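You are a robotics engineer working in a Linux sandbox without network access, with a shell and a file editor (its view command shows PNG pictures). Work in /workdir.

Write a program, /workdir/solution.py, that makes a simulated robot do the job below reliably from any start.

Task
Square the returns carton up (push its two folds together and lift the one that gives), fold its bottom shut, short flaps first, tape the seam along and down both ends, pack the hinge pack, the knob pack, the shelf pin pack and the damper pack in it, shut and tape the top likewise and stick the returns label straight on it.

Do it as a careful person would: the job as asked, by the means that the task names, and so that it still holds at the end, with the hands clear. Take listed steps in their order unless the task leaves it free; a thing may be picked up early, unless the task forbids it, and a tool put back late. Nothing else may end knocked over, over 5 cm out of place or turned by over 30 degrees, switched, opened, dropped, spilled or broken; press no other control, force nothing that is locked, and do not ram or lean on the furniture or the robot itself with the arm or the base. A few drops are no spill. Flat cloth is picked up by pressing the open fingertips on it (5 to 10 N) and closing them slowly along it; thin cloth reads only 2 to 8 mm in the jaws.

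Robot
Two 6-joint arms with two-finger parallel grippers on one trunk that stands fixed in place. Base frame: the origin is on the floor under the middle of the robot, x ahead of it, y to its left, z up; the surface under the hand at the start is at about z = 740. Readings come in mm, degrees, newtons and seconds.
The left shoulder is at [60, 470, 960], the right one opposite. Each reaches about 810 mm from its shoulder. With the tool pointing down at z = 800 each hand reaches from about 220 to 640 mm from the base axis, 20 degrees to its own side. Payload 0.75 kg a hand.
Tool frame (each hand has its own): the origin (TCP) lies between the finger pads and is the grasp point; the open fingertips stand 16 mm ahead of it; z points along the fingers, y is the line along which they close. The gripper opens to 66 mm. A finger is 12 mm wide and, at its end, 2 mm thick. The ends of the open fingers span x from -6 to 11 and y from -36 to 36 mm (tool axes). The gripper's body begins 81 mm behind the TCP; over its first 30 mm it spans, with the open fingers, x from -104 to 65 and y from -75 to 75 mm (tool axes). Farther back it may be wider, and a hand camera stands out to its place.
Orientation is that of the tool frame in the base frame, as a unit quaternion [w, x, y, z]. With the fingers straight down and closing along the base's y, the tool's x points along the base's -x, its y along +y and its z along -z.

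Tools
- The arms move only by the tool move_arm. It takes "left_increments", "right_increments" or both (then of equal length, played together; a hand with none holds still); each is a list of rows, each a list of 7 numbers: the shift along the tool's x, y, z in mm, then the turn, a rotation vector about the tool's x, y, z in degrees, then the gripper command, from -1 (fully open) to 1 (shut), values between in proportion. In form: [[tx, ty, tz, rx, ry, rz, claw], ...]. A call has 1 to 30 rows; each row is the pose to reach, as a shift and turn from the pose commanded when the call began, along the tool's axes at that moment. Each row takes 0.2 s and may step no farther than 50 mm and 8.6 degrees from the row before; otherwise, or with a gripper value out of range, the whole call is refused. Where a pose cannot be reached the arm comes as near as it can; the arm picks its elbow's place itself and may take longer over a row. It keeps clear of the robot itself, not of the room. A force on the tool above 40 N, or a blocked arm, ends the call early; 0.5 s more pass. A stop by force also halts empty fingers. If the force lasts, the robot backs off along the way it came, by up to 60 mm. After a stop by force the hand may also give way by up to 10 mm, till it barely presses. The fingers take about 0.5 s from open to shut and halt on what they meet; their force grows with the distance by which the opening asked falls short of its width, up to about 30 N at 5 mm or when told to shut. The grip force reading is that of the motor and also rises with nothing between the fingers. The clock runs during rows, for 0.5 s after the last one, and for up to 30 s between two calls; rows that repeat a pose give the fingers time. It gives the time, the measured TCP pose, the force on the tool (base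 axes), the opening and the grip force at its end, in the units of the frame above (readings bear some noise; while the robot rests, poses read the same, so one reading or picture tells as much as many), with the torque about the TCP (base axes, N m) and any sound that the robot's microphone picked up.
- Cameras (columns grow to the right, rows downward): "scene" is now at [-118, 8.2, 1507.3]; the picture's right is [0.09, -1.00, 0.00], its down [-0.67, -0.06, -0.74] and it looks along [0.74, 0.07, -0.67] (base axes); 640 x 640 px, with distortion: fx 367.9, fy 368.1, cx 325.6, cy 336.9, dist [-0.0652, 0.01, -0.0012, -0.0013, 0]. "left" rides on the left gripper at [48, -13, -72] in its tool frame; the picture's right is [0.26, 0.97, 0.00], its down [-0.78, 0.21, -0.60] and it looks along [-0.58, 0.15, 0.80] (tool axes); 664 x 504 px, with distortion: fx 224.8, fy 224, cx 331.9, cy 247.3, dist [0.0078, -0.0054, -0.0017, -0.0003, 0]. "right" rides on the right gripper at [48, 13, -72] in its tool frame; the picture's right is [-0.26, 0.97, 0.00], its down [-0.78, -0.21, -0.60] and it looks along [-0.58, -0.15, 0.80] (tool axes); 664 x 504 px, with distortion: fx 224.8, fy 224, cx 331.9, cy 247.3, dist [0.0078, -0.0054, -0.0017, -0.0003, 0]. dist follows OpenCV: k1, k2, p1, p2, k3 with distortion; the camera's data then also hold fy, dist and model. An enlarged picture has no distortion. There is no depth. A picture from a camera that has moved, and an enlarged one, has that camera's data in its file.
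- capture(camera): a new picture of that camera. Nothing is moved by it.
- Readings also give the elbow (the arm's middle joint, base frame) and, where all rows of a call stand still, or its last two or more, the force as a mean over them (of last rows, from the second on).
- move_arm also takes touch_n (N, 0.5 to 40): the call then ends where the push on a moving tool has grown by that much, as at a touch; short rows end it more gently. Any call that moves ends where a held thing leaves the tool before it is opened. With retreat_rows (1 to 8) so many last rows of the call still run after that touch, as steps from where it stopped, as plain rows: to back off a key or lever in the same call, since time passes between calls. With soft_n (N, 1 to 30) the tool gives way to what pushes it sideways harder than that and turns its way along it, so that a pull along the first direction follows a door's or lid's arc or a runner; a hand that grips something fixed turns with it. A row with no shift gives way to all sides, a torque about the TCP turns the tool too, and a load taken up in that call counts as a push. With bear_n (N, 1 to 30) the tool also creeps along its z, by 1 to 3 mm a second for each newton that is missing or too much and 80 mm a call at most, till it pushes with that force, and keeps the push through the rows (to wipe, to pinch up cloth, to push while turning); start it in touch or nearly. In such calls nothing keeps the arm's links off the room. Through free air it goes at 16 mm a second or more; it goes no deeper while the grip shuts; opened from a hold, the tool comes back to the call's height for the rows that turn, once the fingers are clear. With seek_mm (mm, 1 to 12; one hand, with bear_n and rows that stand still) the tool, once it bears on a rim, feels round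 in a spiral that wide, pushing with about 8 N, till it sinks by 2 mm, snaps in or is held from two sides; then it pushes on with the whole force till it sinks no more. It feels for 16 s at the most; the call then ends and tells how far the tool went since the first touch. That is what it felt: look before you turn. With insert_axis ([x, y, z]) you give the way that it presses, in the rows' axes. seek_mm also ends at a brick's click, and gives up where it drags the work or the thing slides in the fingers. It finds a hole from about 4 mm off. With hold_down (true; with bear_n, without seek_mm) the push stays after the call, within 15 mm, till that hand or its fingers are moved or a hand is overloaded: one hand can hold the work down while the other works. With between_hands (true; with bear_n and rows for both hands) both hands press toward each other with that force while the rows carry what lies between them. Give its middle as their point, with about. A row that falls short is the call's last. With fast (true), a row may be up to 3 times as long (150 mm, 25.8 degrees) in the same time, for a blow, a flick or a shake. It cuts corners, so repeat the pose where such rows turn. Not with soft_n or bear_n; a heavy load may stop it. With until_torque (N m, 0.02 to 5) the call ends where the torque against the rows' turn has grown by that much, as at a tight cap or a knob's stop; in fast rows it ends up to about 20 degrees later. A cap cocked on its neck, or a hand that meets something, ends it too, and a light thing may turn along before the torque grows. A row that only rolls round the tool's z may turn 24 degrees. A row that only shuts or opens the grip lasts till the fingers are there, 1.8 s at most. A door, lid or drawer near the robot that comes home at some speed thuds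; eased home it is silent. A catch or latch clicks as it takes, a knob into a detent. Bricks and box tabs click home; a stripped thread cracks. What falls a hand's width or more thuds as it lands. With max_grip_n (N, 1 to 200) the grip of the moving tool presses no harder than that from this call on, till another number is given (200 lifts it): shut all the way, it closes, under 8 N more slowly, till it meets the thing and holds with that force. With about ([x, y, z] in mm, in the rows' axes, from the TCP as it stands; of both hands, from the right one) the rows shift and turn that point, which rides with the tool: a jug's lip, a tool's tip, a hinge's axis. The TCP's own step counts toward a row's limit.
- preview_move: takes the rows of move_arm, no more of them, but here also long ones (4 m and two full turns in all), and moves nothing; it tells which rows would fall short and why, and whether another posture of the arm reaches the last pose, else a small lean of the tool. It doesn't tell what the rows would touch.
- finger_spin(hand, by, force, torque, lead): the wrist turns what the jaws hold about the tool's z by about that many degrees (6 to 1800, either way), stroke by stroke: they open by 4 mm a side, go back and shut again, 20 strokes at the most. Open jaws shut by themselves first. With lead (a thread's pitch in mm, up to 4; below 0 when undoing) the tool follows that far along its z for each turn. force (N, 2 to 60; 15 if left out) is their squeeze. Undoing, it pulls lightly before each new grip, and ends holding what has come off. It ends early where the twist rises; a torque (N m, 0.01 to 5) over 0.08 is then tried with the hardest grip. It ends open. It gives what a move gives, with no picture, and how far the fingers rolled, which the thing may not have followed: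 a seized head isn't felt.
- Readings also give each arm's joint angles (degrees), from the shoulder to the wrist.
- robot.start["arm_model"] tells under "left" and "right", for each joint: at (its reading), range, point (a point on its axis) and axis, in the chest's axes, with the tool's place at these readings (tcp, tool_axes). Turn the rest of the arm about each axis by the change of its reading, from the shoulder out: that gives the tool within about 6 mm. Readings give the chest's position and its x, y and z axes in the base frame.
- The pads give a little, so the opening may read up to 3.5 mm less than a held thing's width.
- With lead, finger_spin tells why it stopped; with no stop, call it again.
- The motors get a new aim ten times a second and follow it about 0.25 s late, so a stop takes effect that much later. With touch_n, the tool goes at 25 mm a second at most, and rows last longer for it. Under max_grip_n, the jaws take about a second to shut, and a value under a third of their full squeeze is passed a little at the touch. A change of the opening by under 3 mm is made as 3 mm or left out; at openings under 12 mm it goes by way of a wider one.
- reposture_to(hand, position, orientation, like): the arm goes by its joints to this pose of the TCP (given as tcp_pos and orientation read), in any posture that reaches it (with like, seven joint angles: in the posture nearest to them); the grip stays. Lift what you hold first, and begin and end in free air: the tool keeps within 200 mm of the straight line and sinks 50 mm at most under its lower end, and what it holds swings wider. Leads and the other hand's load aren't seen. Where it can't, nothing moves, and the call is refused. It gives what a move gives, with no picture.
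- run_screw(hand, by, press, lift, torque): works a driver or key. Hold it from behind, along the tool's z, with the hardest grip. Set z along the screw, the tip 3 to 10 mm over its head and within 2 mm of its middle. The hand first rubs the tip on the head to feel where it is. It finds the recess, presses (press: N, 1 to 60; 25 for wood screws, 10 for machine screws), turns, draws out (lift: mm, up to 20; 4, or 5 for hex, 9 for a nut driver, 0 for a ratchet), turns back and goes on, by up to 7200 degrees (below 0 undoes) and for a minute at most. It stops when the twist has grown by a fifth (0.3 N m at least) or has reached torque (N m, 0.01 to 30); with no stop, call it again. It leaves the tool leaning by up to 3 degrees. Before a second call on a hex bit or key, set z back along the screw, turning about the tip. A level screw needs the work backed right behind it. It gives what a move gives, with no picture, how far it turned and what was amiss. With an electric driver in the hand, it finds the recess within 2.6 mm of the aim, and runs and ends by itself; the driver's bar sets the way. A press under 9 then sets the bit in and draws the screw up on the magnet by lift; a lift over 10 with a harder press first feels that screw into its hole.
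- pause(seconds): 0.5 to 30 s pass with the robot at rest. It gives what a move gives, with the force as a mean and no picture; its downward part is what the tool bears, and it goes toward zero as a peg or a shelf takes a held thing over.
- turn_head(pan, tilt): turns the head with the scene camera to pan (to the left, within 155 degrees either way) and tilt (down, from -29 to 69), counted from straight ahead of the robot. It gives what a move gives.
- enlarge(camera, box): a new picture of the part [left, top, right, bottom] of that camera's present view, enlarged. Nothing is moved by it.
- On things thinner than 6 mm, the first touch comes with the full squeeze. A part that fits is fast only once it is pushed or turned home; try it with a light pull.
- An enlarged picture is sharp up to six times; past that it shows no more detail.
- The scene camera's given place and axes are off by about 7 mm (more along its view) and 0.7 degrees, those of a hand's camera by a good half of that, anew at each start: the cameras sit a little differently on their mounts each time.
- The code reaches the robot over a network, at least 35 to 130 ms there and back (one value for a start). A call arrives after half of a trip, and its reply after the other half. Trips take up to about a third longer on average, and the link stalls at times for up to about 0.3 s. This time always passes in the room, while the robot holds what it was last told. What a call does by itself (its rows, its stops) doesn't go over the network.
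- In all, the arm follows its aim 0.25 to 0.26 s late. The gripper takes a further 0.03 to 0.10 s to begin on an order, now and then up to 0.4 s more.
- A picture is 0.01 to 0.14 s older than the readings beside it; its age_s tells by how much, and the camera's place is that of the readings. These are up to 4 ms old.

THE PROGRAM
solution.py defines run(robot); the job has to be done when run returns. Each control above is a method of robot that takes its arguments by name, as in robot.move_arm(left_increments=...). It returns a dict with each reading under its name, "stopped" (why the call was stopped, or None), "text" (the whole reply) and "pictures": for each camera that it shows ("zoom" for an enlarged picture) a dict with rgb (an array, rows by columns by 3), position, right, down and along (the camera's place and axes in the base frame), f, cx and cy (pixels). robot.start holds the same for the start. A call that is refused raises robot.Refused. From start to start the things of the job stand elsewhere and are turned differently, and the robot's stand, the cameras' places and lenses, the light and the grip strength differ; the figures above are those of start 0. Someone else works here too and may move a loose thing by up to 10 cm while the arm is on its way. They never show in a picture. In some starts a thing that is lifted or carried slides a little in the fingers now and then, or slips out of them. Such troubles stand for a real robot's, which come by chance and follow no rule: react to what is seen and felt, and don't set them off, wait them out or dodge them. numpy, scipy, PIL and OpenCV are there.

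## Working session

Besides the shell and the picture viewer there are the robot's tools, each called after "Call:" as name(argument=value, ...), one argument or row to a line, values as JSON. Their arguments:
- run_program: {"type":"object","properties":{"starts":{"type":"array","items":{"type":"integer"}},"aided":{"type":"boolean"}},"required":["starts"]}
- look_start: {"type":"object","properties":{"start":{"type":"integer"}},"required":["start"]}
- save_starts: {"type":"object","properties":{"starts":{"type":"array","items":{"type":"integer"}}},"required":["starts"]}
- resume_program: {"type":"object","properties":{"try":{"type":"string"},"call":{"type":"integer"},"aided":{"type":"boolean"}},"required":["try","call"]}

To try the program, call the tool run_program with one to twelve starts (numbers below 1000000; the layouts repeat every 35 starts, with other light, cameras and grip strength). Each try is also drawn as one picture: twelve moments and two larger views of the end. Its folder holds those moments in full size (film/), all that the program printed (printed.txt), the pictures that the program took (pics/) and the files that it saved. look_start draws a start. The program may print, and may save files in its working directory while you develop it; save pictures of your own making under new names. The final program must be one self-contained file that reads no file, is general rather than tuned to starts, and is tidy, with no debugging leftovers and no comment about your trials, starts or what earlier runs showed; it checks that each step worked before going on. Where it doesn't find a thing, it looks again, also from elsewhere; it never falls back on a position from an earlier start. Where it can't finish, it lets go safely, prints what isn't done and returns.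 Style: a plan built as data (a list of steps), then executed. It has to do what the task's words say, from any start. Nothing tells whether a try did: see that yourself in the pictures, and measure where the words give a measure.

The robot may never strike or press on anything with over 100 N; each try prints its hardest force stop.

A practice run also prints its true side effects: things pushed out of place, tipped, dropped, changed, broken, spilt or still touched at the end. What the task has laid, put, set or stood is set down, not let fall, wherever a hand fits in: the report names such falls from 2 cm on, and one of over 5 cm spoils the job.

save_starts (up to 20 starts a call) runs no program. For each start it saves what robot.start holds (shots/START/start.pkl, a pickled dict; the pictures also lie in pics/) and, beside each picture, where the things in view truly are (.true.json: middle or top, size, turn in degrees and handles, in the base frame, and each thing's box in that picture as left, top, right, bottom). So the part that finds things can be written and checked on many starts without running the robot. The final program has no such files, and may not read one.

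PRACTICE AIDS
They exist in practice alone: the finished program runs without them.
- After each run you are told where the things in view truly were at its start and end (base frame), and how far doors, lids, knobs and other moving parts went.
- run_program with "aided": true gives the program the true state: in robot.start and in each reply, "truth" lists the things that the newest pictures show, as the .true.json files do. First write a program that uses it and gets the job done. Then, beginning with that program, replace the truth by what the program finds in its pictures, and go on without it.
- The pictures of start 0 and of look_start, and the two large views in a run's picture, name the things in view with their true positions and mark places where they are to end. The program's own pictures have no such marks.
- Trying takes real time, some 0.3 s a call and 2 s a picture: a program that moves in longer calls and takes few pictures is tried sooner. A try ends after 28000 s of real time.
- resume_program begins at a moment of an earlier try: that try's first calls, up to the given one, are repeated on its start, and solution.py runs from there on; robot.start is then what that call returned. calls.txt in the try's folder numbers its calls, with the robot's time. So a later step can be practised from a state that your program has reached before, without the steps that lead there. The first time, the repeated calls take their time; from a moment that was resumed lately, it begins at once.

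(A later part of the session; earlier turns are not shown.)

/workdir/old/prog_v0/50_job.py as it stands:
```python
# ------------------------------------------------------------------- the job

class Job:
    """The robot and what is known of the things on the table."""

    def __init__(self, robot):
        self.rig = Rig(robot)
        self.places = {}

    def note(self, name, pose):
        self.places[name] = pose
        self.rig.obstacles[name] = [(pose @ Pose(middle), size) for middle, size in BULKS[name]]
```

```bash
cd /workdir && cat prog/00_geometry.py prog/10_arm.py
```

```text
"""Erects, tapes, packs, closes and labels a returns carton with two soft arms.

Lengths are in mm, angles in degrees and forces in N; places are in the base
frame unless a name says otherwise.  The job is the list of steps in PLAN, at
the end of the file.
"""
from itertools import chain, product

import cv2
import numpy as np
from scipy.ndimage import binary_fill_holes
from scipy.optimize import least_squares
from scipy.spatial.transform import Rotation


class Trouble(Exception):
    """A step did not have the effect that it should have."""


class Unreachable(Trouble):
    """An arm cannot take a pose, or finds no clear way to it."""


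# ------------------------------------------------------------------ geometry

X, Y, Z = np.eye(3)
TABLE = 740.0
CUBE = np.array([(x, y, z) for x in (-.5, .5) for y in (-.5, .5) for z in (-.5, .5)])


def vec(*numbers):
    return np.array(numbers, float)


def norm(v):
    return np.linalg.norm(v, axis=-1)


def unit(v):
    return np.asarray(v, float) / norm(v)


def sin(degrees):
    return np.sin(np.radians(degrees))


def cos(degrees):
    return np.cos(np.radians(degrees))


def angle_of(x, y):
    return np.degrees(np.arctan2(y, x))


def wrap(degrees, period=360):
    return (degrees + period / 2) % period - period / 2


def turn(rotation_vector):
    """Rotation matrix of a rotation vector."""
    return cv2.Rodrigues(np.radians(np.asarray(rotation_vector, float)))[0]


def turn_of(matrix):
    """Rotation vector of a rotation matrix."""
    return np.degrees(Rotation.from_matrix(matrix).as_rotvec())


def axes(z, x=None, y=None):
    """Rotation matrix with this z axis, and its x or y axis as near as can be to the one given."""
    z = unit(z)
    x = unit(np.cross(np.cross(z, x) if y is None else y, z))
    return np.column_stack([x, np.cross(z, x), z])


class Pose:
    """A place p and a rotation R.  pose @ other chains poses, pose @ points maps points."""

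    def __init__(self, p=(0, 0, 0), R=np.eye(3)):
        self.p, self.R = np.array(p, float), np.array(R, float)

    def __matmul__(self, other):
        if isinstance(other, Pose):
            return Pose(self @ other.p, self.R @ other.R)
        return self.p + np.asarray(other, float) @ self.R.T

    def __add__(self, shift):
        return Pose(self.p + shift, self.R)

    def __sub__(self, shift):
        return Pose(self.p - shift, self.R)

    @property
    def inverse(self):
        return Pose(-self.p @ self.R, self.R.T)

    @property
    def yaw(self):
        return angle_of(*self.R[:2, 0])

    def nudged(self, change):
        """Shifted by change[:3] and turned by change[3:], in its own axes."""
        return self @ Pose(change[:3], turn(change[3:]))

    def slid(self, change):
        """Shifted by change[:2] over the table and turned by change[2] about the vertical."""
        return Pose(self.p + (change[0], change[1], 0), turn(change[2] * Z) @ self.R)

    def swung(self, rotation_vector, about):
        """Turned about an axis through the point `about`."""
        R = turn(rotation_vector)
        return Pose(about + R @ (self.p - about), R @ self.R)

    def toward(self, other, share):
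        return Pose(self.p + share * (other.p - self.p), self.R @ turn(share * turn_of(self.R.T @ other.R)))


def placing(point, at, R):
    """The pose with rotation R that brings its own `point` to the place `at`."""
    return Pose(np.asarray(at, float) - R @ np.asarray(point, float), R)


def block(centre, size):
    """Corners of a box."""
    return np.asarray(centre, float) + CUBE * size


def drum(centre, radius, height, sides=24):
    """Corners of a prism that stands for an upright cylinder."""
    around = np.arange(sides) * 360 / sides
    rim = radius * np.column_stack([cos(around), sin(around), 0 * around])
    return np.asarray(centre, float) + np.vstack([rim - Z * height / 2, rim + Z * height / 2])


def box_distance(box, points):
    """Signed distance of points from a box, given as (pose of its middle, size)."""
    pose, size = box
    beyond = np.abs((points - pose.p) @ pose.R) - np.asarray(size) / 2
    return norm(np.maximum(beyond, 0)) + np.minimum(beyond.max(-1), 0)


def gap_to(boxes, points):
    return min((box_distance(box, points).min() for box in boxes), default=np.inf)
# ---------------------------------------------------------------------- arms

HANDS = ("left", "right")
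OPEN = 66.0
TIP = vec(3, 0, 15.5)  # the end of the shut fingers, in the tool frame
LINKS = [vec(0, 0, 0), vec(59.55, 0, 300), vec(0, 0, 200), vec(0, 0, 100), vec(0, 0, 104.7), vec(0, 0, 95.1)]
LIMITS = np.array([(-175, 175), (-104, 70), (16, 178), (-175, 175), (-105, 126), (-175, 175)], float)
LINK_WEIGHTS = [(1, vec(21, 0, 226), 7.7), (2, vec(0, 0, 106), 3.1), (3, vec(0, 0, 51), 4.0),
                (4, vec(0, 0, 47), 1.1), (5, vec(-12, 0, -15), 5.9)]
STIFFNESS = vec(1.08, 4.7, 4.0, 1.35, 1.5, 0.5)  # N m for each degree that a joint is off its aim
NOTHING = np.zeros((0, 4))
REST = vec(0, -15, 95, 0, 90, 0)  # a posture that leaves the table free


def other_hand(hand):
    return HANDS[hand == "left"]


def joint_turns(axis, degrees):
    """Rotation matrices about the y or z axis for an array of angles."""
    i, j = (0, 1) if axis == 2 else (2, 0)
    R = np.zeros(np.shape(degrees) + (3, 3))
    R[..., axis, axis] = 1
    R[..., i, i] = R[..., j, j] = cos(degrees)
    R[..., j, i] = sin(degrees)
    R[..., i, j] = -R[..., j, i]
    return R


class Arm:
    """One arm: its kinematics, what its readings are off by, and what it was last told.

    Joint angles are always as the motors read them; poses are where the tool truly is.
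    """

    def __init__(self, name):
        self.name = name
        self.side = 1 if name == "right" else -1
        self.shoulder = vec(60, -470 * self.side, 960)
        self.error = np.zeros(12)  # joint zeros, then shift and turn of the shoulder
        self.camera = None  # pose of the hand's camera in the tool frame
        self.joints = REST  # as last read
        self.goal = REST  # where they should be
        self.aim = REST  # what the motors were told, to get them there
        self.drift = np.zeros(6)  # the way that each joint last went, from -1 to 1
        self.effort = np.zeros(6)  # joint torques with which the tool is pressing
        self.opening, self.squeeze = OPEN, 200
        self.load = None  # (weight, its place in the tool frame)
        self.carried = NOTHING  # balls around what the hand holds, in the tool frame

    def chain(self, q):
        """Joint places (the last is the TCP), joint axes and link rotations for postures q."""
        places, joint_axes, links = [self.shoulder + 0 * q[..., :3]], [], []
        R = np.eye(3)
        for k, axis in enumerate((2, 1, 1, 2, 1, 2)):
            sign = self.side if axis == 2 else 1
            R = R @ joint_turns(axis, sign * q[..., k])
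            joint_axes.append(sign * R[..., axis])
            links.append(R)
            places.append(places[-1] + R @ LINKS[k])
        return np.array(places), np.array(joint_axes), links

    def nominal(self, q):
        places, _, links = self.chain(q)
        return Pose(places[-1], links[-1])

    def footing(self, error):
        return placing(self.shoulder, self.shoulder + error[6:9], turn(error[9:]))

    def pose_at(self, q, error=None):
        error = self.error if error is None else error
        return self.footing(error) @ self.nominal(q + error[:6])

    @property
    def pose(self):
        return self.pose_at(self.joints)

    @property
    def target(self):
        return self.pose_at(self.goal)

    def nominal_postures(self, pose):
        """The two wrist postures that give a pose; none if it is too far off."""
        wrist = pose.p - pose.R[:, 2] * (LINKS[4][2] + LINKS[5][2]) - self.shoulder
        upper, fore, span = norm(LINKS[1]), LINKS[2][2] + LINKS[3][2], norm(wrist)
        if not 20 < span < upper + fore:
            return []
        crook = angle_of(LINKS[1][2], LINKS[1][0])
        waist = angle_of(*wrist[:2])
        lift = np.degrees(np.arccos((upper ** 2 + span ** 2 - fore ** 2) / (2 * upper * span)))
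        shoulder = angle_of(wrist[2], norm(wrist[:2])) - lift - crook
        elbow = 180 + crook - np.degrees(np.arccos((upper ** 2 + fore ** 2 - span ** 2) / (2 * upper * fore)))
        M = (turn(waist * Z) @ turn((shoulder + elbow) * Y)).T @ pose.R
        roll, spin = angle_of(M[0, 2], M[1, 2]), angle_of(-M[2, 0], M[2, 1])
        bend = angle_of(M[2, 2], norm(M[:2, 2]))
        return [vec(self.side * waist, shoulder, elbow, self.side * wrap(roll + flip), sign * bend,
                    self.side * wrap(spin + flip)) for flip, sign in ((0, 1), (180, -1))]

    def postures(self, pose, margin=3):
        """The postures within the joints' ranges that bring the tool to a pose."""
        found = [q - self.error[:6] for q in self.nominal_postures(self.footing(self.error).inverse @ pose)]
        return [q for q in found if np.all((q > LIMITS[:, 0] + margin) & (q < LIMITS[:, 1] - margin))]

    def posture(self, pose, near):
        found = self.postures(pose)
        if not found:
            raise Unreachable(f"the {self.name} hand cannot reach {pose.p.round()}")
        return min(found, key=lambda q: np.abs(q - near).sum())

    def track(self, q, poses):
        """Postures, close together, that take the tool from posture q straight through the poses."""
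        way = [q]
        for pose in poses:
            start = self.pose_at(way[-1])
            count = int(max(norm(pose.p - start.p) / 12, norm(turn_of(start.R.T @ pose.R)) / 4)) + 1
            for k in range(count):
                way.append(self.posture(start.toward(pose, (k + 1) / count), way[-1]))
                if np.abs(way[-1] - way[-2]).max() > 35:
                    raise Unreachable(f"the {self.name} wrist would have to flip on the way")
        return np.array(way)

    def torques(self, q, force, at):
        """Joint torques of a force on the tool point `at`."""
        places, joint_axes, links = self.chain(q)
        return np.cross(joint_axes, places[-1] + links[-1] @ at - places[:-1]) @ force / 1000

    def lag(self, q, drift):
        """How far weight and friction keep the joints off their aim."""
        places, joint_axes, links = self.chain(q)
        own = np.zeros(6)
        for k, point, weight in LINK_WEIGHTS:
            lever = np.cross(joint_axes, places[k] + links[k] @ point - places[:-1])
            own[:k + 1] -= weight * lever[:k + 1, 2] / 1000
        extra = self.torques(q, -self.load[0] * Z, self.load[1]) if self.load else np.zeros(6)
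        sag = vec(0, .26, 0, 0, 0, 0) + vec(0, .12, .12, .75, .2, .5) * own + extra / STIFFNESS
        friction = vec(.12, .29, .1, .13, .12, .18) + vec(0, .08, .08, .15, .1, 0) * np.abs(own + extra)
        return sag - drift * friction

    def hand_balls(self, opening):
        """Balls (x, y, z, radius) that cover the hand, in the tool frame."""
        fingers = [(x, side * (opening / 2 + y), z, r) for side in (-1, 1)
                   for x, y, z, r in ((3, 1, 11, 4.5), (2, 4, -2, 8), (0, 8, -19, 13), (0, 13, -40, 17), (0, 13, -65, 18))]
        rail = [(x, y, -98, 18) for x in (-16, 16) for y in (-52, -26, 0, 26, 52)]
        rest = [(51, 13 * self.side, -76, 14), (-79, 0, -106, 29), (-45, 0, -115, 18),
                (0, 0, -135, 30), (0, 0, -168, 32), (0, 0, -200, 40)]
        return fingers + rail + rest

    def balls(self, q, opening=None, carried=None):
        """Centres (for each posture in q) and radii of balls that cover the hand, its load and the forearm."""
        places, _, links = self.chain(np.atleast_2d(q) + self.error[:6])
        hand = np.vstack([self.hand_balls(self.opening if opening is None else opening),
                          self.carried if carried is None else carried])
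        along = np.linspace(0, .88, 8)[:, None]
        centres = np.concatenate([places[-1][:, None] + hand[:, :3] @ links[-1].transpose(0, 2, 1),
                                  places[2][:, None] * (1 - along) + places[4][:, None] * along], axis=1)
        return self.footing(self.error) @ centres, np.r_[hand[:, 3], np.full(len(along), 36)]


class Press(Pose):
    """A waypoint at which the tool's point `at` is also to press with a force."""

    def __init__(self, pose, force, at=TIP):
        super().__init__(pose.p, pose.R)
        self.force, self.at = np.asarray(force, float), at
```

```bash
cd /workdir && cat prog/20_vision.py prog/30_things.py
```

```text
# -------------------------------------------------------------------- vision

COLOURS = {  # hue from, hue to, saturation from, saturation to; after white balance
    "card": (24, 38, .23, .6), "tape": (22, 35, .57, 1), "brown": (20, 38, .23, 1), "warm": (-12, 36, .36, 1),
    "yellow": (37, 50, .4, 1), "red": (-12, 14, .36, 1), "green": (115, 150, .22, 1), "blue": (205, 226, .32, 1),
}


class View:
    """A picture with its camera.  Shapes are lists of convex solids, each an array of corners."""

    def __init__(self, picture, balance=None):
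        frame = np.column_stack([picture["right"], picture["down"], picture["along"]])
        self.told = self.pose = Pose(picture["position"], Rotation.from_matrix(frame).as_matrix())
        self.lens = np.array([[picture["f"], 0, picture["cx"]],
                              [0, picture.get("fy", picture["f"]), picture["cy"]], [0, 0, 1]])
        self.distortion = np.array(picture.get("dist", np.zeros(5)), float)
        self.rgb = picture["rgb"]
        self.balance = self.grey() if balance is None else balance
        even = cv2.GaussianBlur((self.rgb / self.balance / 255).astype(np.float32), (0, 0), .7)
        self.hue, self.saturation, self.value = cv2.split(cv2.cvtColor(even, cv2.COLOR_RGB2HSV))
        self.masks = {}

    def grey(self):
        """The camera's colour cast, from the many grey pixels."""
        pixels = self.rgb.reshape(-1, 3)[::7].astype(float)
        level = pixels.mean(1)
        plain = (level > 60) & (pixels.max(1) < 250) & (np.ptp(pixels, axis=1) < .3 * level)
        return np.median(pixels[plain] / level[plain, None], axis=0) if plain.sum() > 100 else np.ones(3)

    def mask(self, colour):
        """From 0 to 1 for each pixel: how far it has this colour."""
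        if colour not in self.masks:
            if colour == "dark":
                found = (self.value < .27) & (self.saturation < .3) | (self.value < .1)
            elif colour == "white":
                table = self.pixels([(x, y, TABLE) for x in range(280, 620, 15) for y in range(-600, 330, 15)])
                value = self.sample(self.value * (self.saturation < .15), table)
                found = (self.saturation < .2) & (self.value > 1.2 * np.median(np.r_[value[value > .28], .5]))
                found = binary_fill_holes(found)
            else:
                first, last, pale, deep = COLOURS[colour]
                found = (((self.hue - first) % 360 < last - first) & (self.value > .1)
                         & (self.saturation > pale) & (self.saturation <= deep))
            self.masks[colour] = cv2.GaussianBlur(found.astype(np.float32), (0, 0), .8)
        return self.masks[colour]

    def pixels(self, points):
        seen = (np.asarray(points, float) - self.pose.p) @ self.pose.R
        depth = np.maximum(seen[..., 2], 5)
        x, y = seen[..., 0] / depth, seen[..., 1] / depth
        k1, k2, p1, p2, _ = self.distortion
        r2 = np.minimum(x * x + y * y, 3.5)
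        gain = 1 + k1 * r2 + k2 * r2 ** 2
        bent = np.stack([x * gain + 2 * p1 * x * y + p2 * (r2 + 2 * x * x),
                         y * gain + p1 * (r2 + 2 * y * y) + 2 * p2 * x * y], -1)
        return bent * self.lens.diagonal()[:2] + self.lens[:2, 2]

    def on_level(self, pixels, z):
        """Where the rays through these pixels meet the level z."""
        flat = cv2.undistortPoints(np.asarray(pixels, float).reshape(-1, 1, 2), self.lens, self.distortion)[:, 0]
        rays = np.column_stack([flat, np.ones(len(flat))]) @ self.pose.R.T
        return self.pose.p + rays * (z - self.pose.p[2]) / np.minimum(rays[:, 2:], -1e-3)

    @staticmethod
    def sample(image, pixels, outside=0.0):
        grid = np.clip(pixels, -1e4, 1e4).astype(np.float32).reshape(-1, pixels.shape[-2], 2)
        values = cv2.remap(image, grid[..., 0], grid[..., 1], cv2.INTER_LINEAR, borderValue=outside)
        return values.reshape(pixels.shape[:-1])

    def silhouette(self, shape):
        image = np.zeros(self.value.shape, np.uint8)
        for solid in shape:
            corners = np.round(np.clip(self.pixels(solid), -5000, 5000) * 8).astype(np.int32)
            cv2.fillConvexPoly(image, cv2.convexHull(corners), 1, shift=3)
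        return image > 0

    def outline(self, shape, step):
        """Points on a shape's outline: (the two corners they lie between, share, pixel, outward normal)."""
        corners = np.vstack(shape)
        at, depth = self.pixels(corners), (corners - self.pose.p) @ self.pose.R[:, 2]
        hulls, rows, first = [], [], 0
        for owner, solid in enumerate(shape):
            hull = first + cv2.convexHull(at[first:first + len(solid)].astype(np.float32), returnPoints=False).ravel()
            hulls.append(hull)
            first += len(solid)
            for a, b in zip(hull, np.roll(hull, -1)):
                count = min(int(norm(at[a] - at[b]) / step + .5), 60) if depth[hull].min() > 15 else 0
                rows += [(a, b, owner, (k + .5) / count) for k in range(count)]
        rows = np.array(rows).reshape(-1, 4)
        ends, owners, share = rows[:, :2].astype(int), rows[:, 2], rows[:, 3:]
        pixel = self.pixels(corners[ends[:, 0]] * (1 - share) + corners[ends[:, 1]] * share)
        edge = at[ends[:, 1]] - at[ends[:, 0]]
        normal = edge[:, ::-1] * (1, -1) / norm(edge)[:, None]
        free = np.all((pixel > 3) & (pixel < np.array(self.value.shape[::-1]) - 4), axis=1)
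        slot = 7 * self.lens[0, 0] / depth[ends].mean(1)[:, None]
        for owner, hull in enumerate(hulls):
            side = np.roll(at[hull], -1, 0) - at[hull]
            for beyond in (.5, slot):
                ray = (pixel + normal * beyond)[:, None] - at[hull]
                free &= (owners == owner) | np.any(ray[..., 0] * side[:, 1] >= ray[..., 1] * side[:, 0], axis=1)
        return ends[free], share[free], pixel[free], normal[free]

    def match(self, shape, colour, reach, step=6):
        """A shape's outline points, moved to the nearest edge of the colour; hidden ones are left out."""
        ends, share, pixel, normal = self.outline(shape, step)
        if not len(pixel):
            return ends, share, pixel, normal
        offsets = np.arange(-reach - 3, reach + 4.)
        line = pixel[:, None] + normal[:, None] * offsets[:, None]
        inside = self.sample(self.mask(colour), line)
        hidden = self.sample(self.mask("dark"), line + 4 * normal[:, None], 1.0)
        edge = (inside[:, 1:-6] > .5) & (inside[:, 3:-4] >= .5) & (inside[:, 4:-3] < .5) & (inside[:, 7:] < .5)
        row, column = np.arange(len(pixel)), np.argmin(np.where(edge, np.abs(offsets[3:-4] + .5), 1e9), axis=1)
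        good = edge[row, column] & ((hidden[row, column + 3] < .3) | (colour == "white"))
        before, after = inside[row, column + 3], inside[row, column + 4]
        offset = offsets[column + 3] + (before - .5) / np.maximum(before - after, 1e-3)
        return ends[good], share[good], (pixel + normal * offset[:, None])[good], normal[good]

    def misfit(self, shape, match):
        """Distances in pixels between a shape's outline and the edges matched to it."""
        ends, share, pixel, normal = match
        corners = np.vstack(shape)
        return ((self.pixels(corners[ends[:, 0]] * (1 - share) + corners[ends[:, 1]] * share) - pixel) * normal).sum(1)

    def agreement(self, shape, colour):
        """From 0 to 1: how well a shape covers the patch of its colour, as far as the arms don't hide it."""
        inside = self.silhouette(shape)
        reach = int(np.sqrt(inside.sum()) / 4) + 1
        around = (cv2.dilate(inside.astype(np.uint8), np.ones((reach, reach))) > 0) & (self.mask("dark") < .5)
        seen = self.mask(colour) > .5
        return (inside & seen).sum() / max(((inside | seen) & around).sum(), inside.sum() / 2, 1)

    def shows(self, colour, points):
        """For each point, whether the picture has this colour there."""
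        return self.sample(self.mask(colour), self.pixels(points)) > .5

    def blobs(self, colour, convex=False):
        """Patches of a colour with their holes filled, the largest first."""
        found = cv2.morphologyEx((self.mask(colour) > .5).astype(np.uint8), cv2.MORPH_CLOSE, np.ones((3, 3)))
        outlines = cv2.findContours(found, cv2.RETR_EXTERNAL, cv2.CHAIN_APPROX_SIMPLE)[0]
        outlines = sorted(map(cv2.convexHull, outlines) if convex else outlines, key=cv2.contourArea, reverse=True)
        return [cv2.drawContours(np.zeros_like(found), [outline], 0, 1, -1) > 0
                for outline in outlines[:12] if cv2.contourArea(outline) > 60]


def fit_outlines(sights, spread, reaches=(16, 10, 6, 3), start=None):
    """Finds the numbers x for which the shapes lie on the edges that the pictures show.

    sights(x) lists (view, shape, colour) and may also move the views' cameras;
    spread tells how far from 0 each number is expected to be.
    Gives x, the number of edge points that fit, and how uncertain each number is.
    """
    spread = np.asarray(spread, float)
    x = np.zeros(len(spread)) if start is None else start
    for reach in reaches:
        matches = [view.match(shape, colour, reach) for view, shape, colour in sights(x)]
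        scale = reach / 3

        def errors(trial):
            gaps = [view.misfit(shape, match) for (view, shape, _), match in zip(sights(trial), matches)]
            gaps = np.concatenate(gaps) / scale
            return np.r_[np.sign(gaps) * np.sqrt(np.log1p(gaps ** 2)), trial / spread]

        result = least_squares(errors, x, x_scale=spread, max_nfev=6, method="trf")
        x = result.x
    doubt = np.sqrt(np.linalg.inv(result.jac.T @ result.jac).diagonal())
    return x, int(np.sum(np.abs(result.fun[:-len(x)]) < 1)), doubt


def moved(pose, shape):
    return [pose @ solid for solid in shape]


def find_on_table(view, shape, colour, rest, yaws, seed=None, anchor=(0, 0, 0), dim=(), last=None):
    """The pose of a thing that lies as `rest` does, but anywhere on the table; None if it isn't seen.

    Each patch of the colour `seed` is tried as the place of the thing's point `anchor`.
    The picture has to be dim at the thing's points `dim`.  `last` is where it was last seen.
    """
    def refined(guess, wide):
        return guess.slid(fit_outlines(lambda x: [(view, moved(guess.slid(x), shape), colour)], (40, 40, 30),
                                       (wide, wide, wide // 2, 4, 3))[0])

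    if last:
        pose = refined(last, 30)
        if view.agreement(moved(pose, shape), colour) > .86:
            return pose
    dark, best = view.mask("dark") > .5, (.6, None)
    patches = view.blobs(colour, convex=len(shape) == 1)
    for blob in view.blobs(seed) if seed else patches:
        place = view.on_level(np.argwhere(blob).mean(0)[::-1], (rest @ anchor)[2])[0]
        if not (100 < place[0] < 800 and -900 < place[1] < 700):
            continue
        guesses = [placing(anchor, place, turn(yaw * Z) @ rest.R) for yaw in yaws] + [last] * bool(last)
        shadows = [view.silhouette(moved(guess, shape)) for guess in guesses]
        if not .15 < blob.sum() / max(shadows[0].sum(), 1) < 2.5:
            continue

        def overlap(shadow):
            seen = np.any([blob] + [p for p in patches if (p & shadow).sum() > .5 * p.sum()], axis=0)
            return (shadow & seen).sum() / ((shadow | seen).sum() - .7 * (shadow & dark & ~seen).sum())

        pose = refined(guesses[np.argmax([overlap(shadow) for shadow in shadows])],
                       int(np.clip(np.sqrt(blob.sum()) / 5, 6, 40)))
        score = overlap(view.silhouette(moved(pose, shape)))
        if score > best[0] and (not dim or view.sample(view.value, view.pixels(pose @ dim), 1.0).max() < .42):
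            best = score, pose
    return best[1]
# -------------------------------------------------------------------- things

LENGTH, WIDTH, HEIGHT, CARD, FLAP = 240.0, 170.0, 101.0, 3.6, 86.5  # of the carton, inside
END, SIDE, TOP = vec(LENGTH, WIDTH, HEIGHT) / 2 + CARD  # its outer faces, from its middle
FLAT = 2.0  # the angle between the walls of the flat carton
LYING = axes(-X, x=-Y)  # on a long wall, with its bottom toward the robot

PACKS = {  # colour, size
    "hinge pack": ("blue", vec(95, 55, 38)),
    "knob pack": ("green", vec(80, 50, 36)),
    "shelf pin pack": ("yellow", vec(65, 45, 30)),
    "damper pack": ("red", vec(75, 45, 32)),
}

# The gun's frame: origin in the roller's middle, x from the handle to the nose, z along the roller.
ROLLER, ROLL = 12.0, 54.3  # radii
ROLL_AT, HANDLE_AT, HANDLE = vec(-105, 58.3, 0), vec(-230, 31.5, 0), vec(129.4, 20.4, 30.6)
GUN_SHAPE = [np.vstack([block(HANDLE_AT, HANDLE - 5 * (1 - e)) for e in np.eye(3)]), drum(ROLL_AT, ROLL, 48)]
GUN_REDS = [GUN_SHAPE[0], drum(ROLL_AT + 24 * Z, 37, 1)]  # the handle and the roll's core
GUN_LEVEL = TABLE + 29

LABEL = vec(114, 76, .4)  # its x runs from the free end into the feeder
LABEL_SHAPE = [block((0, 0, 0), LABEL)]
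LABEL_LEVEL = TABLE + 75

FINGER = np.array([(-1.4, 0, 15.2), (8, 0, 15.2), (-1.4, 2, 15.2), (8, 2, 15.2),
                   (-14.3, 3.2, -22), (12, 3.2, -22), (-10, 17.6, -22), (15.8, 17.6, -22)]) + Y * OPEN / 2

FURNITURE = {
    "table": [(Pose((600, 0, TABLE - 100)), (1200, 2400, 200))],
    "stand": [(Pose((-125, 0, 770)), (600, 1240, 110))] + [(Pose((40, y, 880)), (190, 170, 200)) for y in (470, -470)],
}


class Carton:
    """The carton as it lies or stands on the table.

    Its frame has the origin in the middle, x along the long walls and z toward the end that is worked on.
    `corner` is the angle between its walls.  `upper` holds the angles of the flaps at that end, going
    round from the one at -y, and `lower` that of all the others; a flap's angle is 90 when it is shut.
    """

    def __init__(self, pose, corner=90.0, upper=0.0, lower=0.0):
        self.corner, self.upper, self.lower = corner, upper + np.zeros(4), lower
        self.lying = bool(pose.R[2, 2] < .5)
        height = CARD + WIDTH / 2 * sin(corner) if self.lying else HEIGHT / 2 + (CARD if lower else FLAP) - .8
        self.pose = Pose((*pose.p[:2], TABLE + height), pose.R)

    def but(self, **changes):
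        return Carton(**{**dict(pose=self.pose, corner=self.corner, upper=self.upper, lower=self.lower), **changes})

    def changed(self, change):
        return Carton(self.pose.slid(change[:3]), self.corner + change[3], self.upper + change[4:], self.lower)

    @property
    def plates(self):
        """Walls and flaps as boxes."""
        slant = vec(cos(self.corner), sin(self.corner), 0)
        folds = [(a * LENGTH * X + b * WIDTH * slant) / 2 for a, b in ((-1, -1), (1, -1), (1, 1), (-1, 1))]
        plates = []
        for k, (start, end) in enumerate(zip(folds, folds[1:] + folds[:1])):
            wall = self.pose @ Pose((start + end) / 2, turn(angle_of(*(end - start)[:2]) * Z)) @ Pose(-Y * CARD / 2)
            length, height = norm(end - start), HEIGHT - 2 * CARD * (k % 2)
            plates.append((wall, (length, CARD, height)))
            for up, fold in ((1, self.upper[k]), (-1, self.lower)):
                hinge = wall @ Pose(up * Z * height / 2, turn(-up * fold * X))
                plates.append((hinge @ Pose(up * Z * FLAP / 2), (length - 6, CARD, FLAP)))
        return plates

    @property
    def shape(self):
        return [pose @ (CUBE * size) for pose, size in self.plates]

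    def fitted(self, views):
        """The carton nearest to this one that has the outline which the views show."""
        flaps = np.where(self.lying | (self.upper > 85), .5, 20)
        spread = np.r_[25, 25, 12, .2 if self.corner < 5 else 12 if self.lying else 5, flaps]
        return self.changed(fit_outlines(lambda x: [(view, self.changed(x).shape, "brown") for view in views],
                                         spread, (24, 14, 7, 3))[0])

    def sought(self, view):
        """A carton like this one, wherever in the view it is; None if there is none."""
        pose = find_on_table(view, moved(self.pose.inverse, self.shape), "brown", self.pose, range(-80, 81, 10))
        return pose and self.but(pose=pose)


LOOKS = {  # how find_on_table knows each thing
    **{name: dict(shape=[block((0, 0, 0), size)], colour=colour, rest=Pose(Z * (TABLE + size[2] / 2)),
                  yaws=range(0, 180, 15)) for name, (colour, size) in PACKS.items()},
    "tape gun": dict(shape=GUN_SHAPE, colour="warm", rest=Pose(Z * GUN_LEVEL), yaws=range(0, 360, 8),
                     seed="tape", anchor=ROLL_AT),
    "label": dict(shape=LABEL_SHAPE, colour="white", rest=Pose(Z * LABEL_LEVEL), yaws=range(-75, 76, 15),
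                  dim=[(10, -49, 0), (10, 49, 0), (71, 0, 0)]),
}

BULKS = {  # boxes (middle, size) that cover each thing, in its own frame
    "tape gun": [(ROLL_AT, (104, 52, 54)), (ROLL_AT, (52, 104, 54)), (ROLL_AT, (82, 82, 54)),
                 (HANDLE_AT, HANDLE), ((-25, 12, 0), (80, 52, 54))],
    "label": [((26, 0, -37.5), (122, 122, 76)), ((0, 0, -3), (116, 80, 8))],
    **{name: [((0, 0, 0), size)] for name, (_, size) in PACKS.items()},
}

LOADS = {  # for each thing that is carried: its weight, where that acts, and balls (x, y, z, radius) that cover it
    "tape gun": (4, vec(-120, 50, 0), np.array(
        [(0, 0, z, 15) for z in (-15, 0, 15)] + [(-30, 15, z, 22) for z in (-9, 9)]
        + [(*(ROLL_AT + 28 * vec(cos(a), sin(a), 0)), 30) for a in range(0, 360, 60)]
        + [(x, 33, 0, 19) for x in range(-280, -160, 28)])),
    "label": (0, vec(0, 0, 0), np.array([(x, y, z, 8) for x, z in ((-48, 0), (-8, -30), (30, -66)) for y in (-32, 32)])),
    **{name: (1.2, vec(0, 0, 0), np.array([(*(size * (x, y, z)), 0) for x in (-.5, 0, .5) for y in (-.5, 0, .5)
                                           for z in (-.5, .5)])) for name, (_, size) in PACKS.items()},
}
```

```bash
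cd /workdir && cat prog/40_rig.py prog/50_job.py
```

```text
# ----------------------------------------------------------------- the robot

class Rig:
    """Moves the two arms through true poses and takes pictures with true camera poses."""

    def __init__(self, robot):
        self.robot = robot
        self.arms = {hand: Arm(hand) for hand in HANDS}
        self.left, self.right = self.arms["left"], self.arms["right"]
        self.obstacles = dict(FURNITURE)
        self.head_error = np.zeros(6)
        self.overview = None  # the last whole view of the scene camera
        self.last_view = None
        self.heard = ""  # the sounds since this was last emptied
        self.chance = np.random.default_rng(0)
        self.read(robot.start)
        for arm in self.arms.values():
            arm.goal = arm.aim = arm.joints

    def call(self, control, **arguments):
        reply = getattr(self.robot, control)(**arguments)
        self.read(reply)
        self.heard += str(reply.get("heard", ""))
        return reply

    def read(self, reply):
        if "left_tcp_pos" not in reply:
            return
        self.readings = {key: value for key, value in reply.items() if key != "pictures"}
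        for hand, arm in self.arms.items():
            rough = np.delete(reply[hand + "_joint angles"], 2)
            told = Pose(reply[hand + "_tcp_pos"], Rotation.from_quat(np.roll(reply[hand + "_orientation"], -1)).as_matrix())
            finer = [q for q in arm.nominal_postures(told) if np.abs(q - rough).max() < .5]
            arm.joints = (finer[0] + rough) / 2 if finer else rough

    def width(self, hand):
        return self.readings[hand + "_gripper_width"]

    # Moving

    def relax(self, hand):
        """Aims an arm at where it is, so that it presses on nothing and its aim is known exactly."""
        arm = self.arms[hand]
        arm.goal, arm.effort, arm.drift = arm.joints, np.zeros(6), np.zeros(6)
        arm.aim = arm.joints - arm.lag(arm.joints, arm.drift)
        pose = arm.nominal(arm.aim)
        try:
            self.call("reposture_to", hand=hand, position=pose.p.tolist(), like=np.insert(arm.aim, 2, 0).tolist(),
                      orientation=np.roll(Rotation.from_matrix(pose.R).as_quat(), 1).tolist())
        except self.robot.Refused:
            arm.aim = arm.joints

    def play(self, rows, opening=None, **options):
        """Sends rows of motor aims to the arms, whose fingers go evenly to `opening` meanwhile.

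        Raises Trouble if the robot stops short.
        """
        arguments = {}
        for hand, aims in rows.items():
            arm = self.arms[hand]
            steps = [arm.nominal(arm.aim).inverse @ arm.nominal(aim) for aim in aims]
            widths = np.linspace(arm.opening, arm.opening if opening is None else opening, len(aims) + 1)[1:]
            arm.opening = widths[-1]
            arguments[hand + "_increments"] = [np.r_[step.p, turn_of(step.R), 1 - 2 * width / OPEN].tolist()
                                               for step, width in zip(steps, widths)]
        reply = self.call("move_arm", **arguments, **options)
        reason = reply["stopped"] or next((key for key in reply if "out of reach" in key), None)
        for hand, aims in rows.items():
            self.arms[hand].aim = aims[-1]
        if reason:
            for hand in HANDS:
                self.relax(hand)
            raise Trouble(f"a move ended early ({reason})")

    def move(self, speed=150, dwell=0, opening=None, **paths):
        """Takes one or both hands through waypoints, in step with each other.

        A waypoint is a Pose or a Press, reached on a straight line, or a posture, reached by the joints.
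        """
        paths = {hand: path if isinstance(path, list) else [path] for hand, path in paths.items()}
        states = {hand: [np.r_[self.arms[hand].goal, self.arms[hand].effort]] for hand in paths}
        for k in range(max(map(len, paths.values()))):
            legs = {hand: self.leg(self.arms[hand], states[hand][-1], path[min(k, len(path) - 1)])
                    for hand, path in paths.items()}
            shares = np.linspace(0, 1, max(map(len, legs.values())))[1:]
            for hand, leg in legs.items():
                states[hand] += list(resample(leg, np.linspace(0, 1, len(leg)), shares))
        states = {hand: np.array(way) for hand, way in states.items()}
        clock = np.r_[0, np.cumsum(np.max([self.rows_for(self.arms[hand], way, speed)
                                           for hand, way in states.items()], axis=0))]
        calls = int(clock[-1] / (26 - dwell)) + 1
        for k in range(calls):
            times = clock[-1] / calls * (k + eased(clock[-1] / calls))
            rows = {hand: [self.aim_for(self.arms[hand], state) for state in resample(way, clock, times)]
                    for hand, way in states.items()}
            self.play({hand: aims + aims[-1:] * dwell * (k == calls - 1) for hand, aims in rows.items()}, opening)

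    @staticmethod
    def leg(arm, state, waypoint):
        """Postures and pressing torques, side by side, from a state to a waypoint."""
        if isinstance(waypoint, np.ndarray):
            way = np.linspace(state[:6], waypoint, int(np.abs(waypoint - state[:6]).max() / 2) + 2)
        else:
            way = arm.track(state[:6], [waypoint])
        effort = arm.torques(way[-1], waypoint.force, waypoint.at) if isinstance(waypoint, Press) else np.zeros(6)
        return np.hstack([way, np.linspace(state[6:], effort, len(way))])

    @staticmethod
    def rows_for(arm, states, speed):
        """How many rows of 0.2 s each step between states is to take."""
        aims = states[:, :6] + states[:, 6:] / STIFFNESS
        places, _, links = arm.chain(aims)
        turned = norm(turn_of(links[-1][:-1].transpose(0, 2, 1) @ links[-1][1:]))
        return np.max([norm(np.diff(places[-1], axis=0)) / min(speed / 5, 32), turned / min(speed / 12, 6.2),
                       np.abs(np.diff(aims, axis=0)).max(1) / 12], axis=0) + 1e-6

    @staticmethod
    def aim_for(arm, state):
        """The motor aim that brings the joints to a state against weight and friction."""
        arm.drift = np.clip(arm.drift + np.clip((state[:6] - arm.goal) / .15, -1.2, 1.2), -1, 1)
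        arm.goal, arm.effort = state[:6], state[6:]
        aim = arm.goal - arm.lag(arm.goal, arm.drift) + arm.effort / STIFFNESS
        return np.clip(aim, LIMITS[:, 0] + .5, LIMITS[:, 1] - .5)

    def grip(self, force=200, **openings):
        """Sets the opening of one or both hands."""
        if all((self.arms[hand].opening, self.arms[hand].squeeze) == (openings[hand], force) for hand in openings):
            return
        for hand, opening in openings.items():
            self.arms[hand].opening, self.arms[hand].squeeze = opening, force
        self.play({hand: [self.arms[hand].aim] * 3 for hand in openings}, max_grip_n=force)

    # Keeping clear

    def clearance(self, hand, postures, ignore=(), opening=None, carried=None):
        """For each posture, the least distance of the arm from the obstacles and from the other arm."""
        centres, radii = self.arms[hand].balls(postures, opening, carried)
        gaps = [box_distance(box, centres) for name, boxes in self.obstacles.items() if name not in ignore
                for box in boxes]
        for other in self.arms.values():
            if other.name != hand and other.name not in ignore:
                others, other_radii = other.balls(other.goal)
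                gaps.append((norm(centres[:, :, None] - others[0]) - other_radii).min(-1) - 10)
        return (np.min(gaps, axis=0) - radii).min(-1)

    def way_is_clear(self, hand, corners, margin=28):
        """Whether a way through postures keeps a margin, or near its ends as much as they have."""
        way = np.vstack([np.linspace(a, b, int(np.abs(b - a).max() / 3) + 2) for a, b in zip(corners, corners[1:])])
        centres = self.arms[hand].balls(way)[0]
        gone = np.r_[0, np.cumsum(norm(np.diff(centres, axis=0)).max(1))]
        gaps = self.clearance(hand, way)
        needed = np.minimum(gaps[0] - 2 + .1 * gone, gaps[-1] - 2 + .1 * (gone[-1] - gone))
        return np.all(gaps > np.minimum(needed, margin))

    def route(self, hand, end):
        """Postures that lead an arm clear of everything to the posture `end`."""
        arm = self.arms[hand]

        def raised(q, height, back):
            pose = arm.pose_at(q)
            above = arm.postures(pose + height * (Z - back * pose.R[:, 2]))
            near = [p for p in above if np.abs(p - q).max() < 70]
            return near[0] if near else np.clip(q - vec(0, height / 8, 0, 0, 0, 0), *(LIMITS + (4, -4)).T)

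        start = arm.goal
        vias = [[]] + [[raised(start, height, first), raised(end, height, last)]
                       for height, first, last in product((50, 100, 170, 250), (0, .4), (0, .4))]
        for spread in np.repeat((10, 20, 30, 45), 100):
            pair = [q + self.chance.normal(size=6) * spread * vec(.8, .7, .7, 1, 1, 1) - vec(.4, .6, 0, 0, 0, 0) * spread
                    for q in (start, end)]
            vias.append([np.clip(q, *(LIMITS + (4, -4)).T) for q in pair])
        for via in vias:
            if self.way_is_clear(hand, [start, *via, end]):
                return [*via, end]
        raise Unreachable(f"the {hand} arm has no clear way to {arm.pose_at(end).p.round()}")

    def posture_for(self, hand, poses):
        """A posture at the first pose from which the arm can go on through the others."""
        arm = self.arms[hand]
        for q in sorted(arm.postures(poses[0]), key=lambda q: abs(q[3]) + .3 * np.abs(q - arm.goal).max()):
            try:
                arm.track(q, poses[1:])
                return q
            except Unreachable:
                continue
        raise Unreachable(f"the {hand} hand cannot work at {poses[-1].p.round()}")

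    def room_for(self, hand, poses, ignore=(), opening=None, carried=None):
        """The least distance from the obstacles of a hand that follows these poses; very low if it cannot."""
        arm = self.arms[hand]
        if not all(arm.postures(pose, margin=10) for pose in poses[::-1]):
            return -np.inf
        try:
            way = arm.track(self.posture_for(hand, poses), poses[1:])
        except Unreachable:
            return -np.inf
        if len(way) > 1 and np.abs(way[:, 4]).min() < 7:  # the wrist would be straight, where it spins
            return -np.inf
        return self.clearance(hand, way, HANDS + tuple(ignore), opening, carried).min()

    def travel(self, hand, goal, then=(), opening=None):
        """Takes a hand through free air to a posture, or to a pose from which it can follow `then`."""
        arm = self.arms[hand]
        end = goal if isinstance(goal, np.ndarray) else self.posture_for(hand, [goal, *then])
        other = self.arms[other_hand(hand)]
        if not other.effort.any() and self.clearance(hand, end, ignore=self.obstacles)[0] < 10:
            self.move(speed=200, **{other.name: self.route(other.name, REST)})
        if np.abs(end - arm.goal).max() > .05 or opening not in (None, arm.opening):
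            self.move(speed=200, opening=opening, **{hand: self.route(hand, end)})

    # Looking

    def look(self, camera="scene", at=None, span=500):
        """A new view; with `at`, of the scene camera enlarged to show `span` mm around that place."""
        if at is None:
            view = View(self.call("capture", camera=camera)["pictures"][camera])
        else:
            whole = self.overview
            size = len(whole.value)
            half = min(span / 2 * whole.lens[0, 0] / (whole.pose.inverse @ at)[2], size / 2)
            middle = np.clip(whole.pixels(at), half, size - half)
            box = [int(edge) for edge in np.r_[middle - half, middle + half]]
            view = View(self.call("enlarge", camera=camera, box=box)["pictures"]["zoom"], whole.balance)
        if camera == "scene":
            view.pose = view.told.nudged(self.head_error)
            self.overview = view if at is None else self.overview
        elif self.arms[camera].camera:
            view.pose = self.arms[camera].pose @ self.arms[camera].camera
        self.last_view = view
        return view


def resample(rows, times, new_times):
    return np.column_stack([np.interp(new_times, times, column) for column in np.transpose(rows)])


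def eased(rows):
    """Shares of a way that takes this many rows at full speed, with a gentle start and stop."""
    speeds = np.r_[.5, np.ones(int(np.ceil(max(rows - 1.3, 0)))), .55, .25]
    return np.cumsum(speeds) / speeds.sum()
# ------------------------------------------------------------ knowing things

TABLE_PARTS = [(vec(430, 130, TABLE), 760), (vec(430, -380, TABLE), 900)]  # middle, span
OUTLOOKS = {  # postures from which a hand's camera sees the table, with the joints well apart
    "left": [(68, 1, 126, -100, 17, -79), (59, 6, 91, -4, 60, -129), (29, 37, 71, 52, 76, -127),
             (-6, -6, 146, 64, 73, -140), (12, -6, 140, 76, 44, -69), (-15, -28, 141, 73, 77, 149)],
    "right": [(-40, -28, 124, 53, 80, 140), (6, 16, 94, 25, 77, -14), (-41, -9, 130, 43, 91, -119),
              (65, 7, 80, -18, 92, -123), (41, -30, 158, -74, 24, -15), (34, 24, 75, -5, 97, -13)],
}


def apart(one, other, period=360):
    """How far two poses on the table differ: the shift, plus 1 mm for each degree of turn."""
    return norm((one.p - other.p)[:2]) + abs(wrap(one.yaw - other.yaw, period))


class Job:
    """The robot and what is known of the things on the table."""

    def __init__(self, robot):
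        self.rig = Rig(robot)
        self.carton = None
        self.places = {}  # the poses of the other things
        self.held = {}  # for a hand: the thing in it, and the tool's pose in that thing's frame
        self.parked = set()  # the packs that have been put aside
        self.packed = {}  # the poses of the packs in the carton, in its frame
        self.label_goal = None  # where the label goes, and the poses that press it on
        self.spots = {}  # where the carton is worked on

    def note(self, name, pose):
        self.places[name] = pose
        self.rig.obstacles[name] = [(pose @ Pose(middle), size) for middle, size in BULKS[name]]
        return pose

    def note_carton(self, carton):
        self.carton, self.rig.obstacles["carton"] = carton, carton.plates
        for name, pose in self.packed.items():
            self.note(name, carton.pose @ pose)
        return carton

    def note_held(self, hand, name, hold):
        arm, (weight, middle, balls) = self.rig.arms[hand], LOADS[name]
        self.held[hand] = name, hold
        arm.load, arm.carried = (weight, hold.inverse @ middle), np.c_[hold.inverse @ balls[:, :3], balls[:, 3]]
        if name != "label":
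            self.rig.obstacles.pop(name, None)

    def note_empty(self, hand):
        self.held.pop(hand, None)
        self.rig.arms[hand].load, self.rig.arms[hand].carried = None, NOTHING

    def views(self, near, span):
        """Views, made as they are asked for: of a place, with the arms out of the way, and from the hands."""
        rig = self.rig
        yield rig.look(at=near, span=span)
        for hand in HANDS:
            rig.travel(hand, REST)
        for middle, width in [(near, 1.3 * span)] + TABLE_PARTS:
            yield rig.look(at=middle, span=width)
        for hand in sorted(set(HANDS) - set(self.held)):
            for posture in OUTLOOKS[hand]:
                rig.travel(hand, vec(*posture))
                yield rig.look(hand)
            rig.travel(hand, REST)

    def find(self, name, *views):
        """Finds a thing in the given views, or else in new ones."""
        near = self.places[name] @ BULKS[name][0][0] if name in self.places else TABLE_PARTS[0][0]
        for view in chain(views, self.views(near, 520)):
            pose = find_on_table(view, **LOOKS[name], last=self.places.get(name))
            if pose:
                return self.note(name, pose)
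        raise Trouble(f"the {name} is nowhere to be seen")

    def see_carton(self, *guesses, views=(), hands=()):
        """Finds the carton, which is expected to be much like one of the guesses; the hands' cameras can help."""
        guesses = guesses or (self.carton,)
        for view in chain(views, self.views(guesses[0].pose.p, 640)):
            def score(carton):
                return view.agreement(carton.shape, "brown")

            best = max((guess.fitted([view]) for guess in guesses), key=score)
            if score(best) < .92:
                elsewhere = filter(None, (guess.sought(view) for guess in guesses))
                best = max([best] + [guess.fitted([view]) for guess in elsewhere], key=score)
            if score(best) > .85:
                return self.note_carton(best.fitted([view, *map(self.rig.look, hands)]))
        raise Trouble("the carton is not to be seen as it should be")

    def check_carton(self):
        """Makes sure that the carton is still where it was last seen."""
        if self.rig.look(at=self.carton.pose.p, span=640).agreement(self.carton.shape, "brown") < .75:
            raise Trouble("the carton has been moved")


def survey(job):
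    """Finds all things, and with them what the arms' readings and the cameras' places are off by."""
    rig = job.rig
    for hand in HANDS:
        rig.relax(hand)
    rig.move(speed=250, opening=OPEN, left=REST, right=REST)
    rig.call("turn_head", pan=-10, tilt=52)
    rig.obstacles["leaflet"] = leaflet_in(rig.look())

    def find_all():
        views = [rig.look(at=middle, span=span) for middle, span in TABLE_PARTS]
        carton = job.see_carton(job.carton or Carton(Pose(TABLE_PARTS[1][0], LYING), FLAT), views=views[::-1])
        return views, [carton.pose] + [job.find(name, *views[::1 if name != "tape gun" else -1]) for name in LOOKS]

    before, shots = find_all()[1], []
    for hand, arm in rig.arms.items():
        for posture in OUTLOOKS[hand]:
            rig.travel(hand, vec(*posture))
            shots.append((rig.look(hand), arm, arm.joints))
        rig.travel(hand, REST)
    views, after = find_all()
    if max(apart(one, other, 180) for one, other in zip(before, after)) > 12:
        raise Trouble("something was moved while the hands were looking")
    calibrate(job, views, shots)
    choose_spots(job)


def choose_spots(job):
    """Lays out the work so that both hands reach it and it keeps off the label feeder and the tape gun."""
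    def room(x, y):
        rim = [(x + dx, y + dy, LABEL_LEVEL) for dx in range(0, 166, 15) for dy in range(0, 127, 14)]
        beyond = [(x + dx, y - 320, GUN_LEVEL) for dx in range(-140, 141, 20)]
        gap = min(gap_to(job.rig.obstacles["label"], np.array(rim)), gap_to(job.rig.obstacles["tape gun"], np.array(beyond)))
        return min(gap, 25) + x / 20 - abs(y + 150) / 40

    ahead = min((job.places["label"] @ LABEL_SHAPE[0])[:, 0].min() - 108, 385)
    turning = max(((x, y) for x in (385, 370, 355) for y in range(-110, x - 556, -10)), key=lambda spot: room(*spot))
    for name, (x, y, yaw) in dict(bench=(ahead, (ahead - 450) / 2, -90), turning=(*turning, -90),
                                  taping=(max(ahead + 15, 370), -138, -36)).items():
        job.spots[name] = Pose((x, y, 0), turn(yaw * Z))


def leaflet_in(view):
    """A box that covers the leaflet, which stands behind the work."""
    for front in range(620, 900, 10):
        if view.shows("white", [(front, y, TABLE) for y in range(-650, -150, 10)]).mean() > .2:
            return [(Pose((front + 105, -300, TABLE + 150)), (200, 760, 300))]
    return []


def calibrate(job, views, shots):
    """Fits the errors of the scene camera, the arms and their cameras, so that all pictures show the same things."""
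    rig = job.rig
    marks = {name: (job.places[name], LOOKS[name]["shape"], LOOKS[name]["colour"]) for name in [*PACKS, "tape gun"]}
    marks["carton"] = job.carton.pose, moved(job.carton.pose.inverse, job.carton.shape), "card"
    mounts = {arm.name: arm.nominal(joints).inverse @ view.told for view, arm, joints in shots}

    def split(x):
        return x[:6], dict(zip(HANDS, x[6:42].reshape(2, 18))), dict(zip(marks, x[42:].reshape(-1, 3)))

    def sights(x):
        head, errors, slides = split(x)
        shapes = [(moved(pose.slid(slides[name]), shape), colour) for name, (pose, shape, colour) in marks.items()]
        seen = []
        for view in views:
            view.pose = view.told.nudged(head)
            seen += [(view, *mark) for mark in shapes]
        for view, arm, joints in shots:
            tool = arm.pose_at(joints, errors[arm.name][:12])
            view.pose = tool @ mounts[arm.name].nudged(errors[arm.name][12:])
            seen += [(view, *mark) for mark in shapes] + [(view, moved(tool, [FINGER, FINGER * (1, -1, 1)]), "dark")]
        return seen

    arm_spread = np.r_[.6, .6, .6, 2.5, 1.5, 1.5, 3, 3, 2, .25, .25, .4, 3.5, 3.5, 3.5, .4, .4, .4]
    spread = np.r_[5, 5, 9, .6, .6, .6, arm_spread, arm_spread, np.tile((25, 25, 5), len(marks))]
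    x, edges, _ = fit_outlines(sights, spread, (30, 16, 8, 4, 3))
    if edges < 600:
        raise Trouble("the hands' pictures do not fit those of the scene camera")
    rig.head_error, errors, slides = split(x)
    for hand, arm in rig.arms.items():
        arm.error, arm.camera = errors[hand][:12], mounts[hand].nudged(errors[hand][12:])
    sights(x)
    job.see_carton(job.carton.but(pose=job.carton.pose.slid(slides["carton"])), views=views[::-1])
    for name in LOOKS:
        job.find(name, *views[::1 if name != "tape gun" else -1])
```

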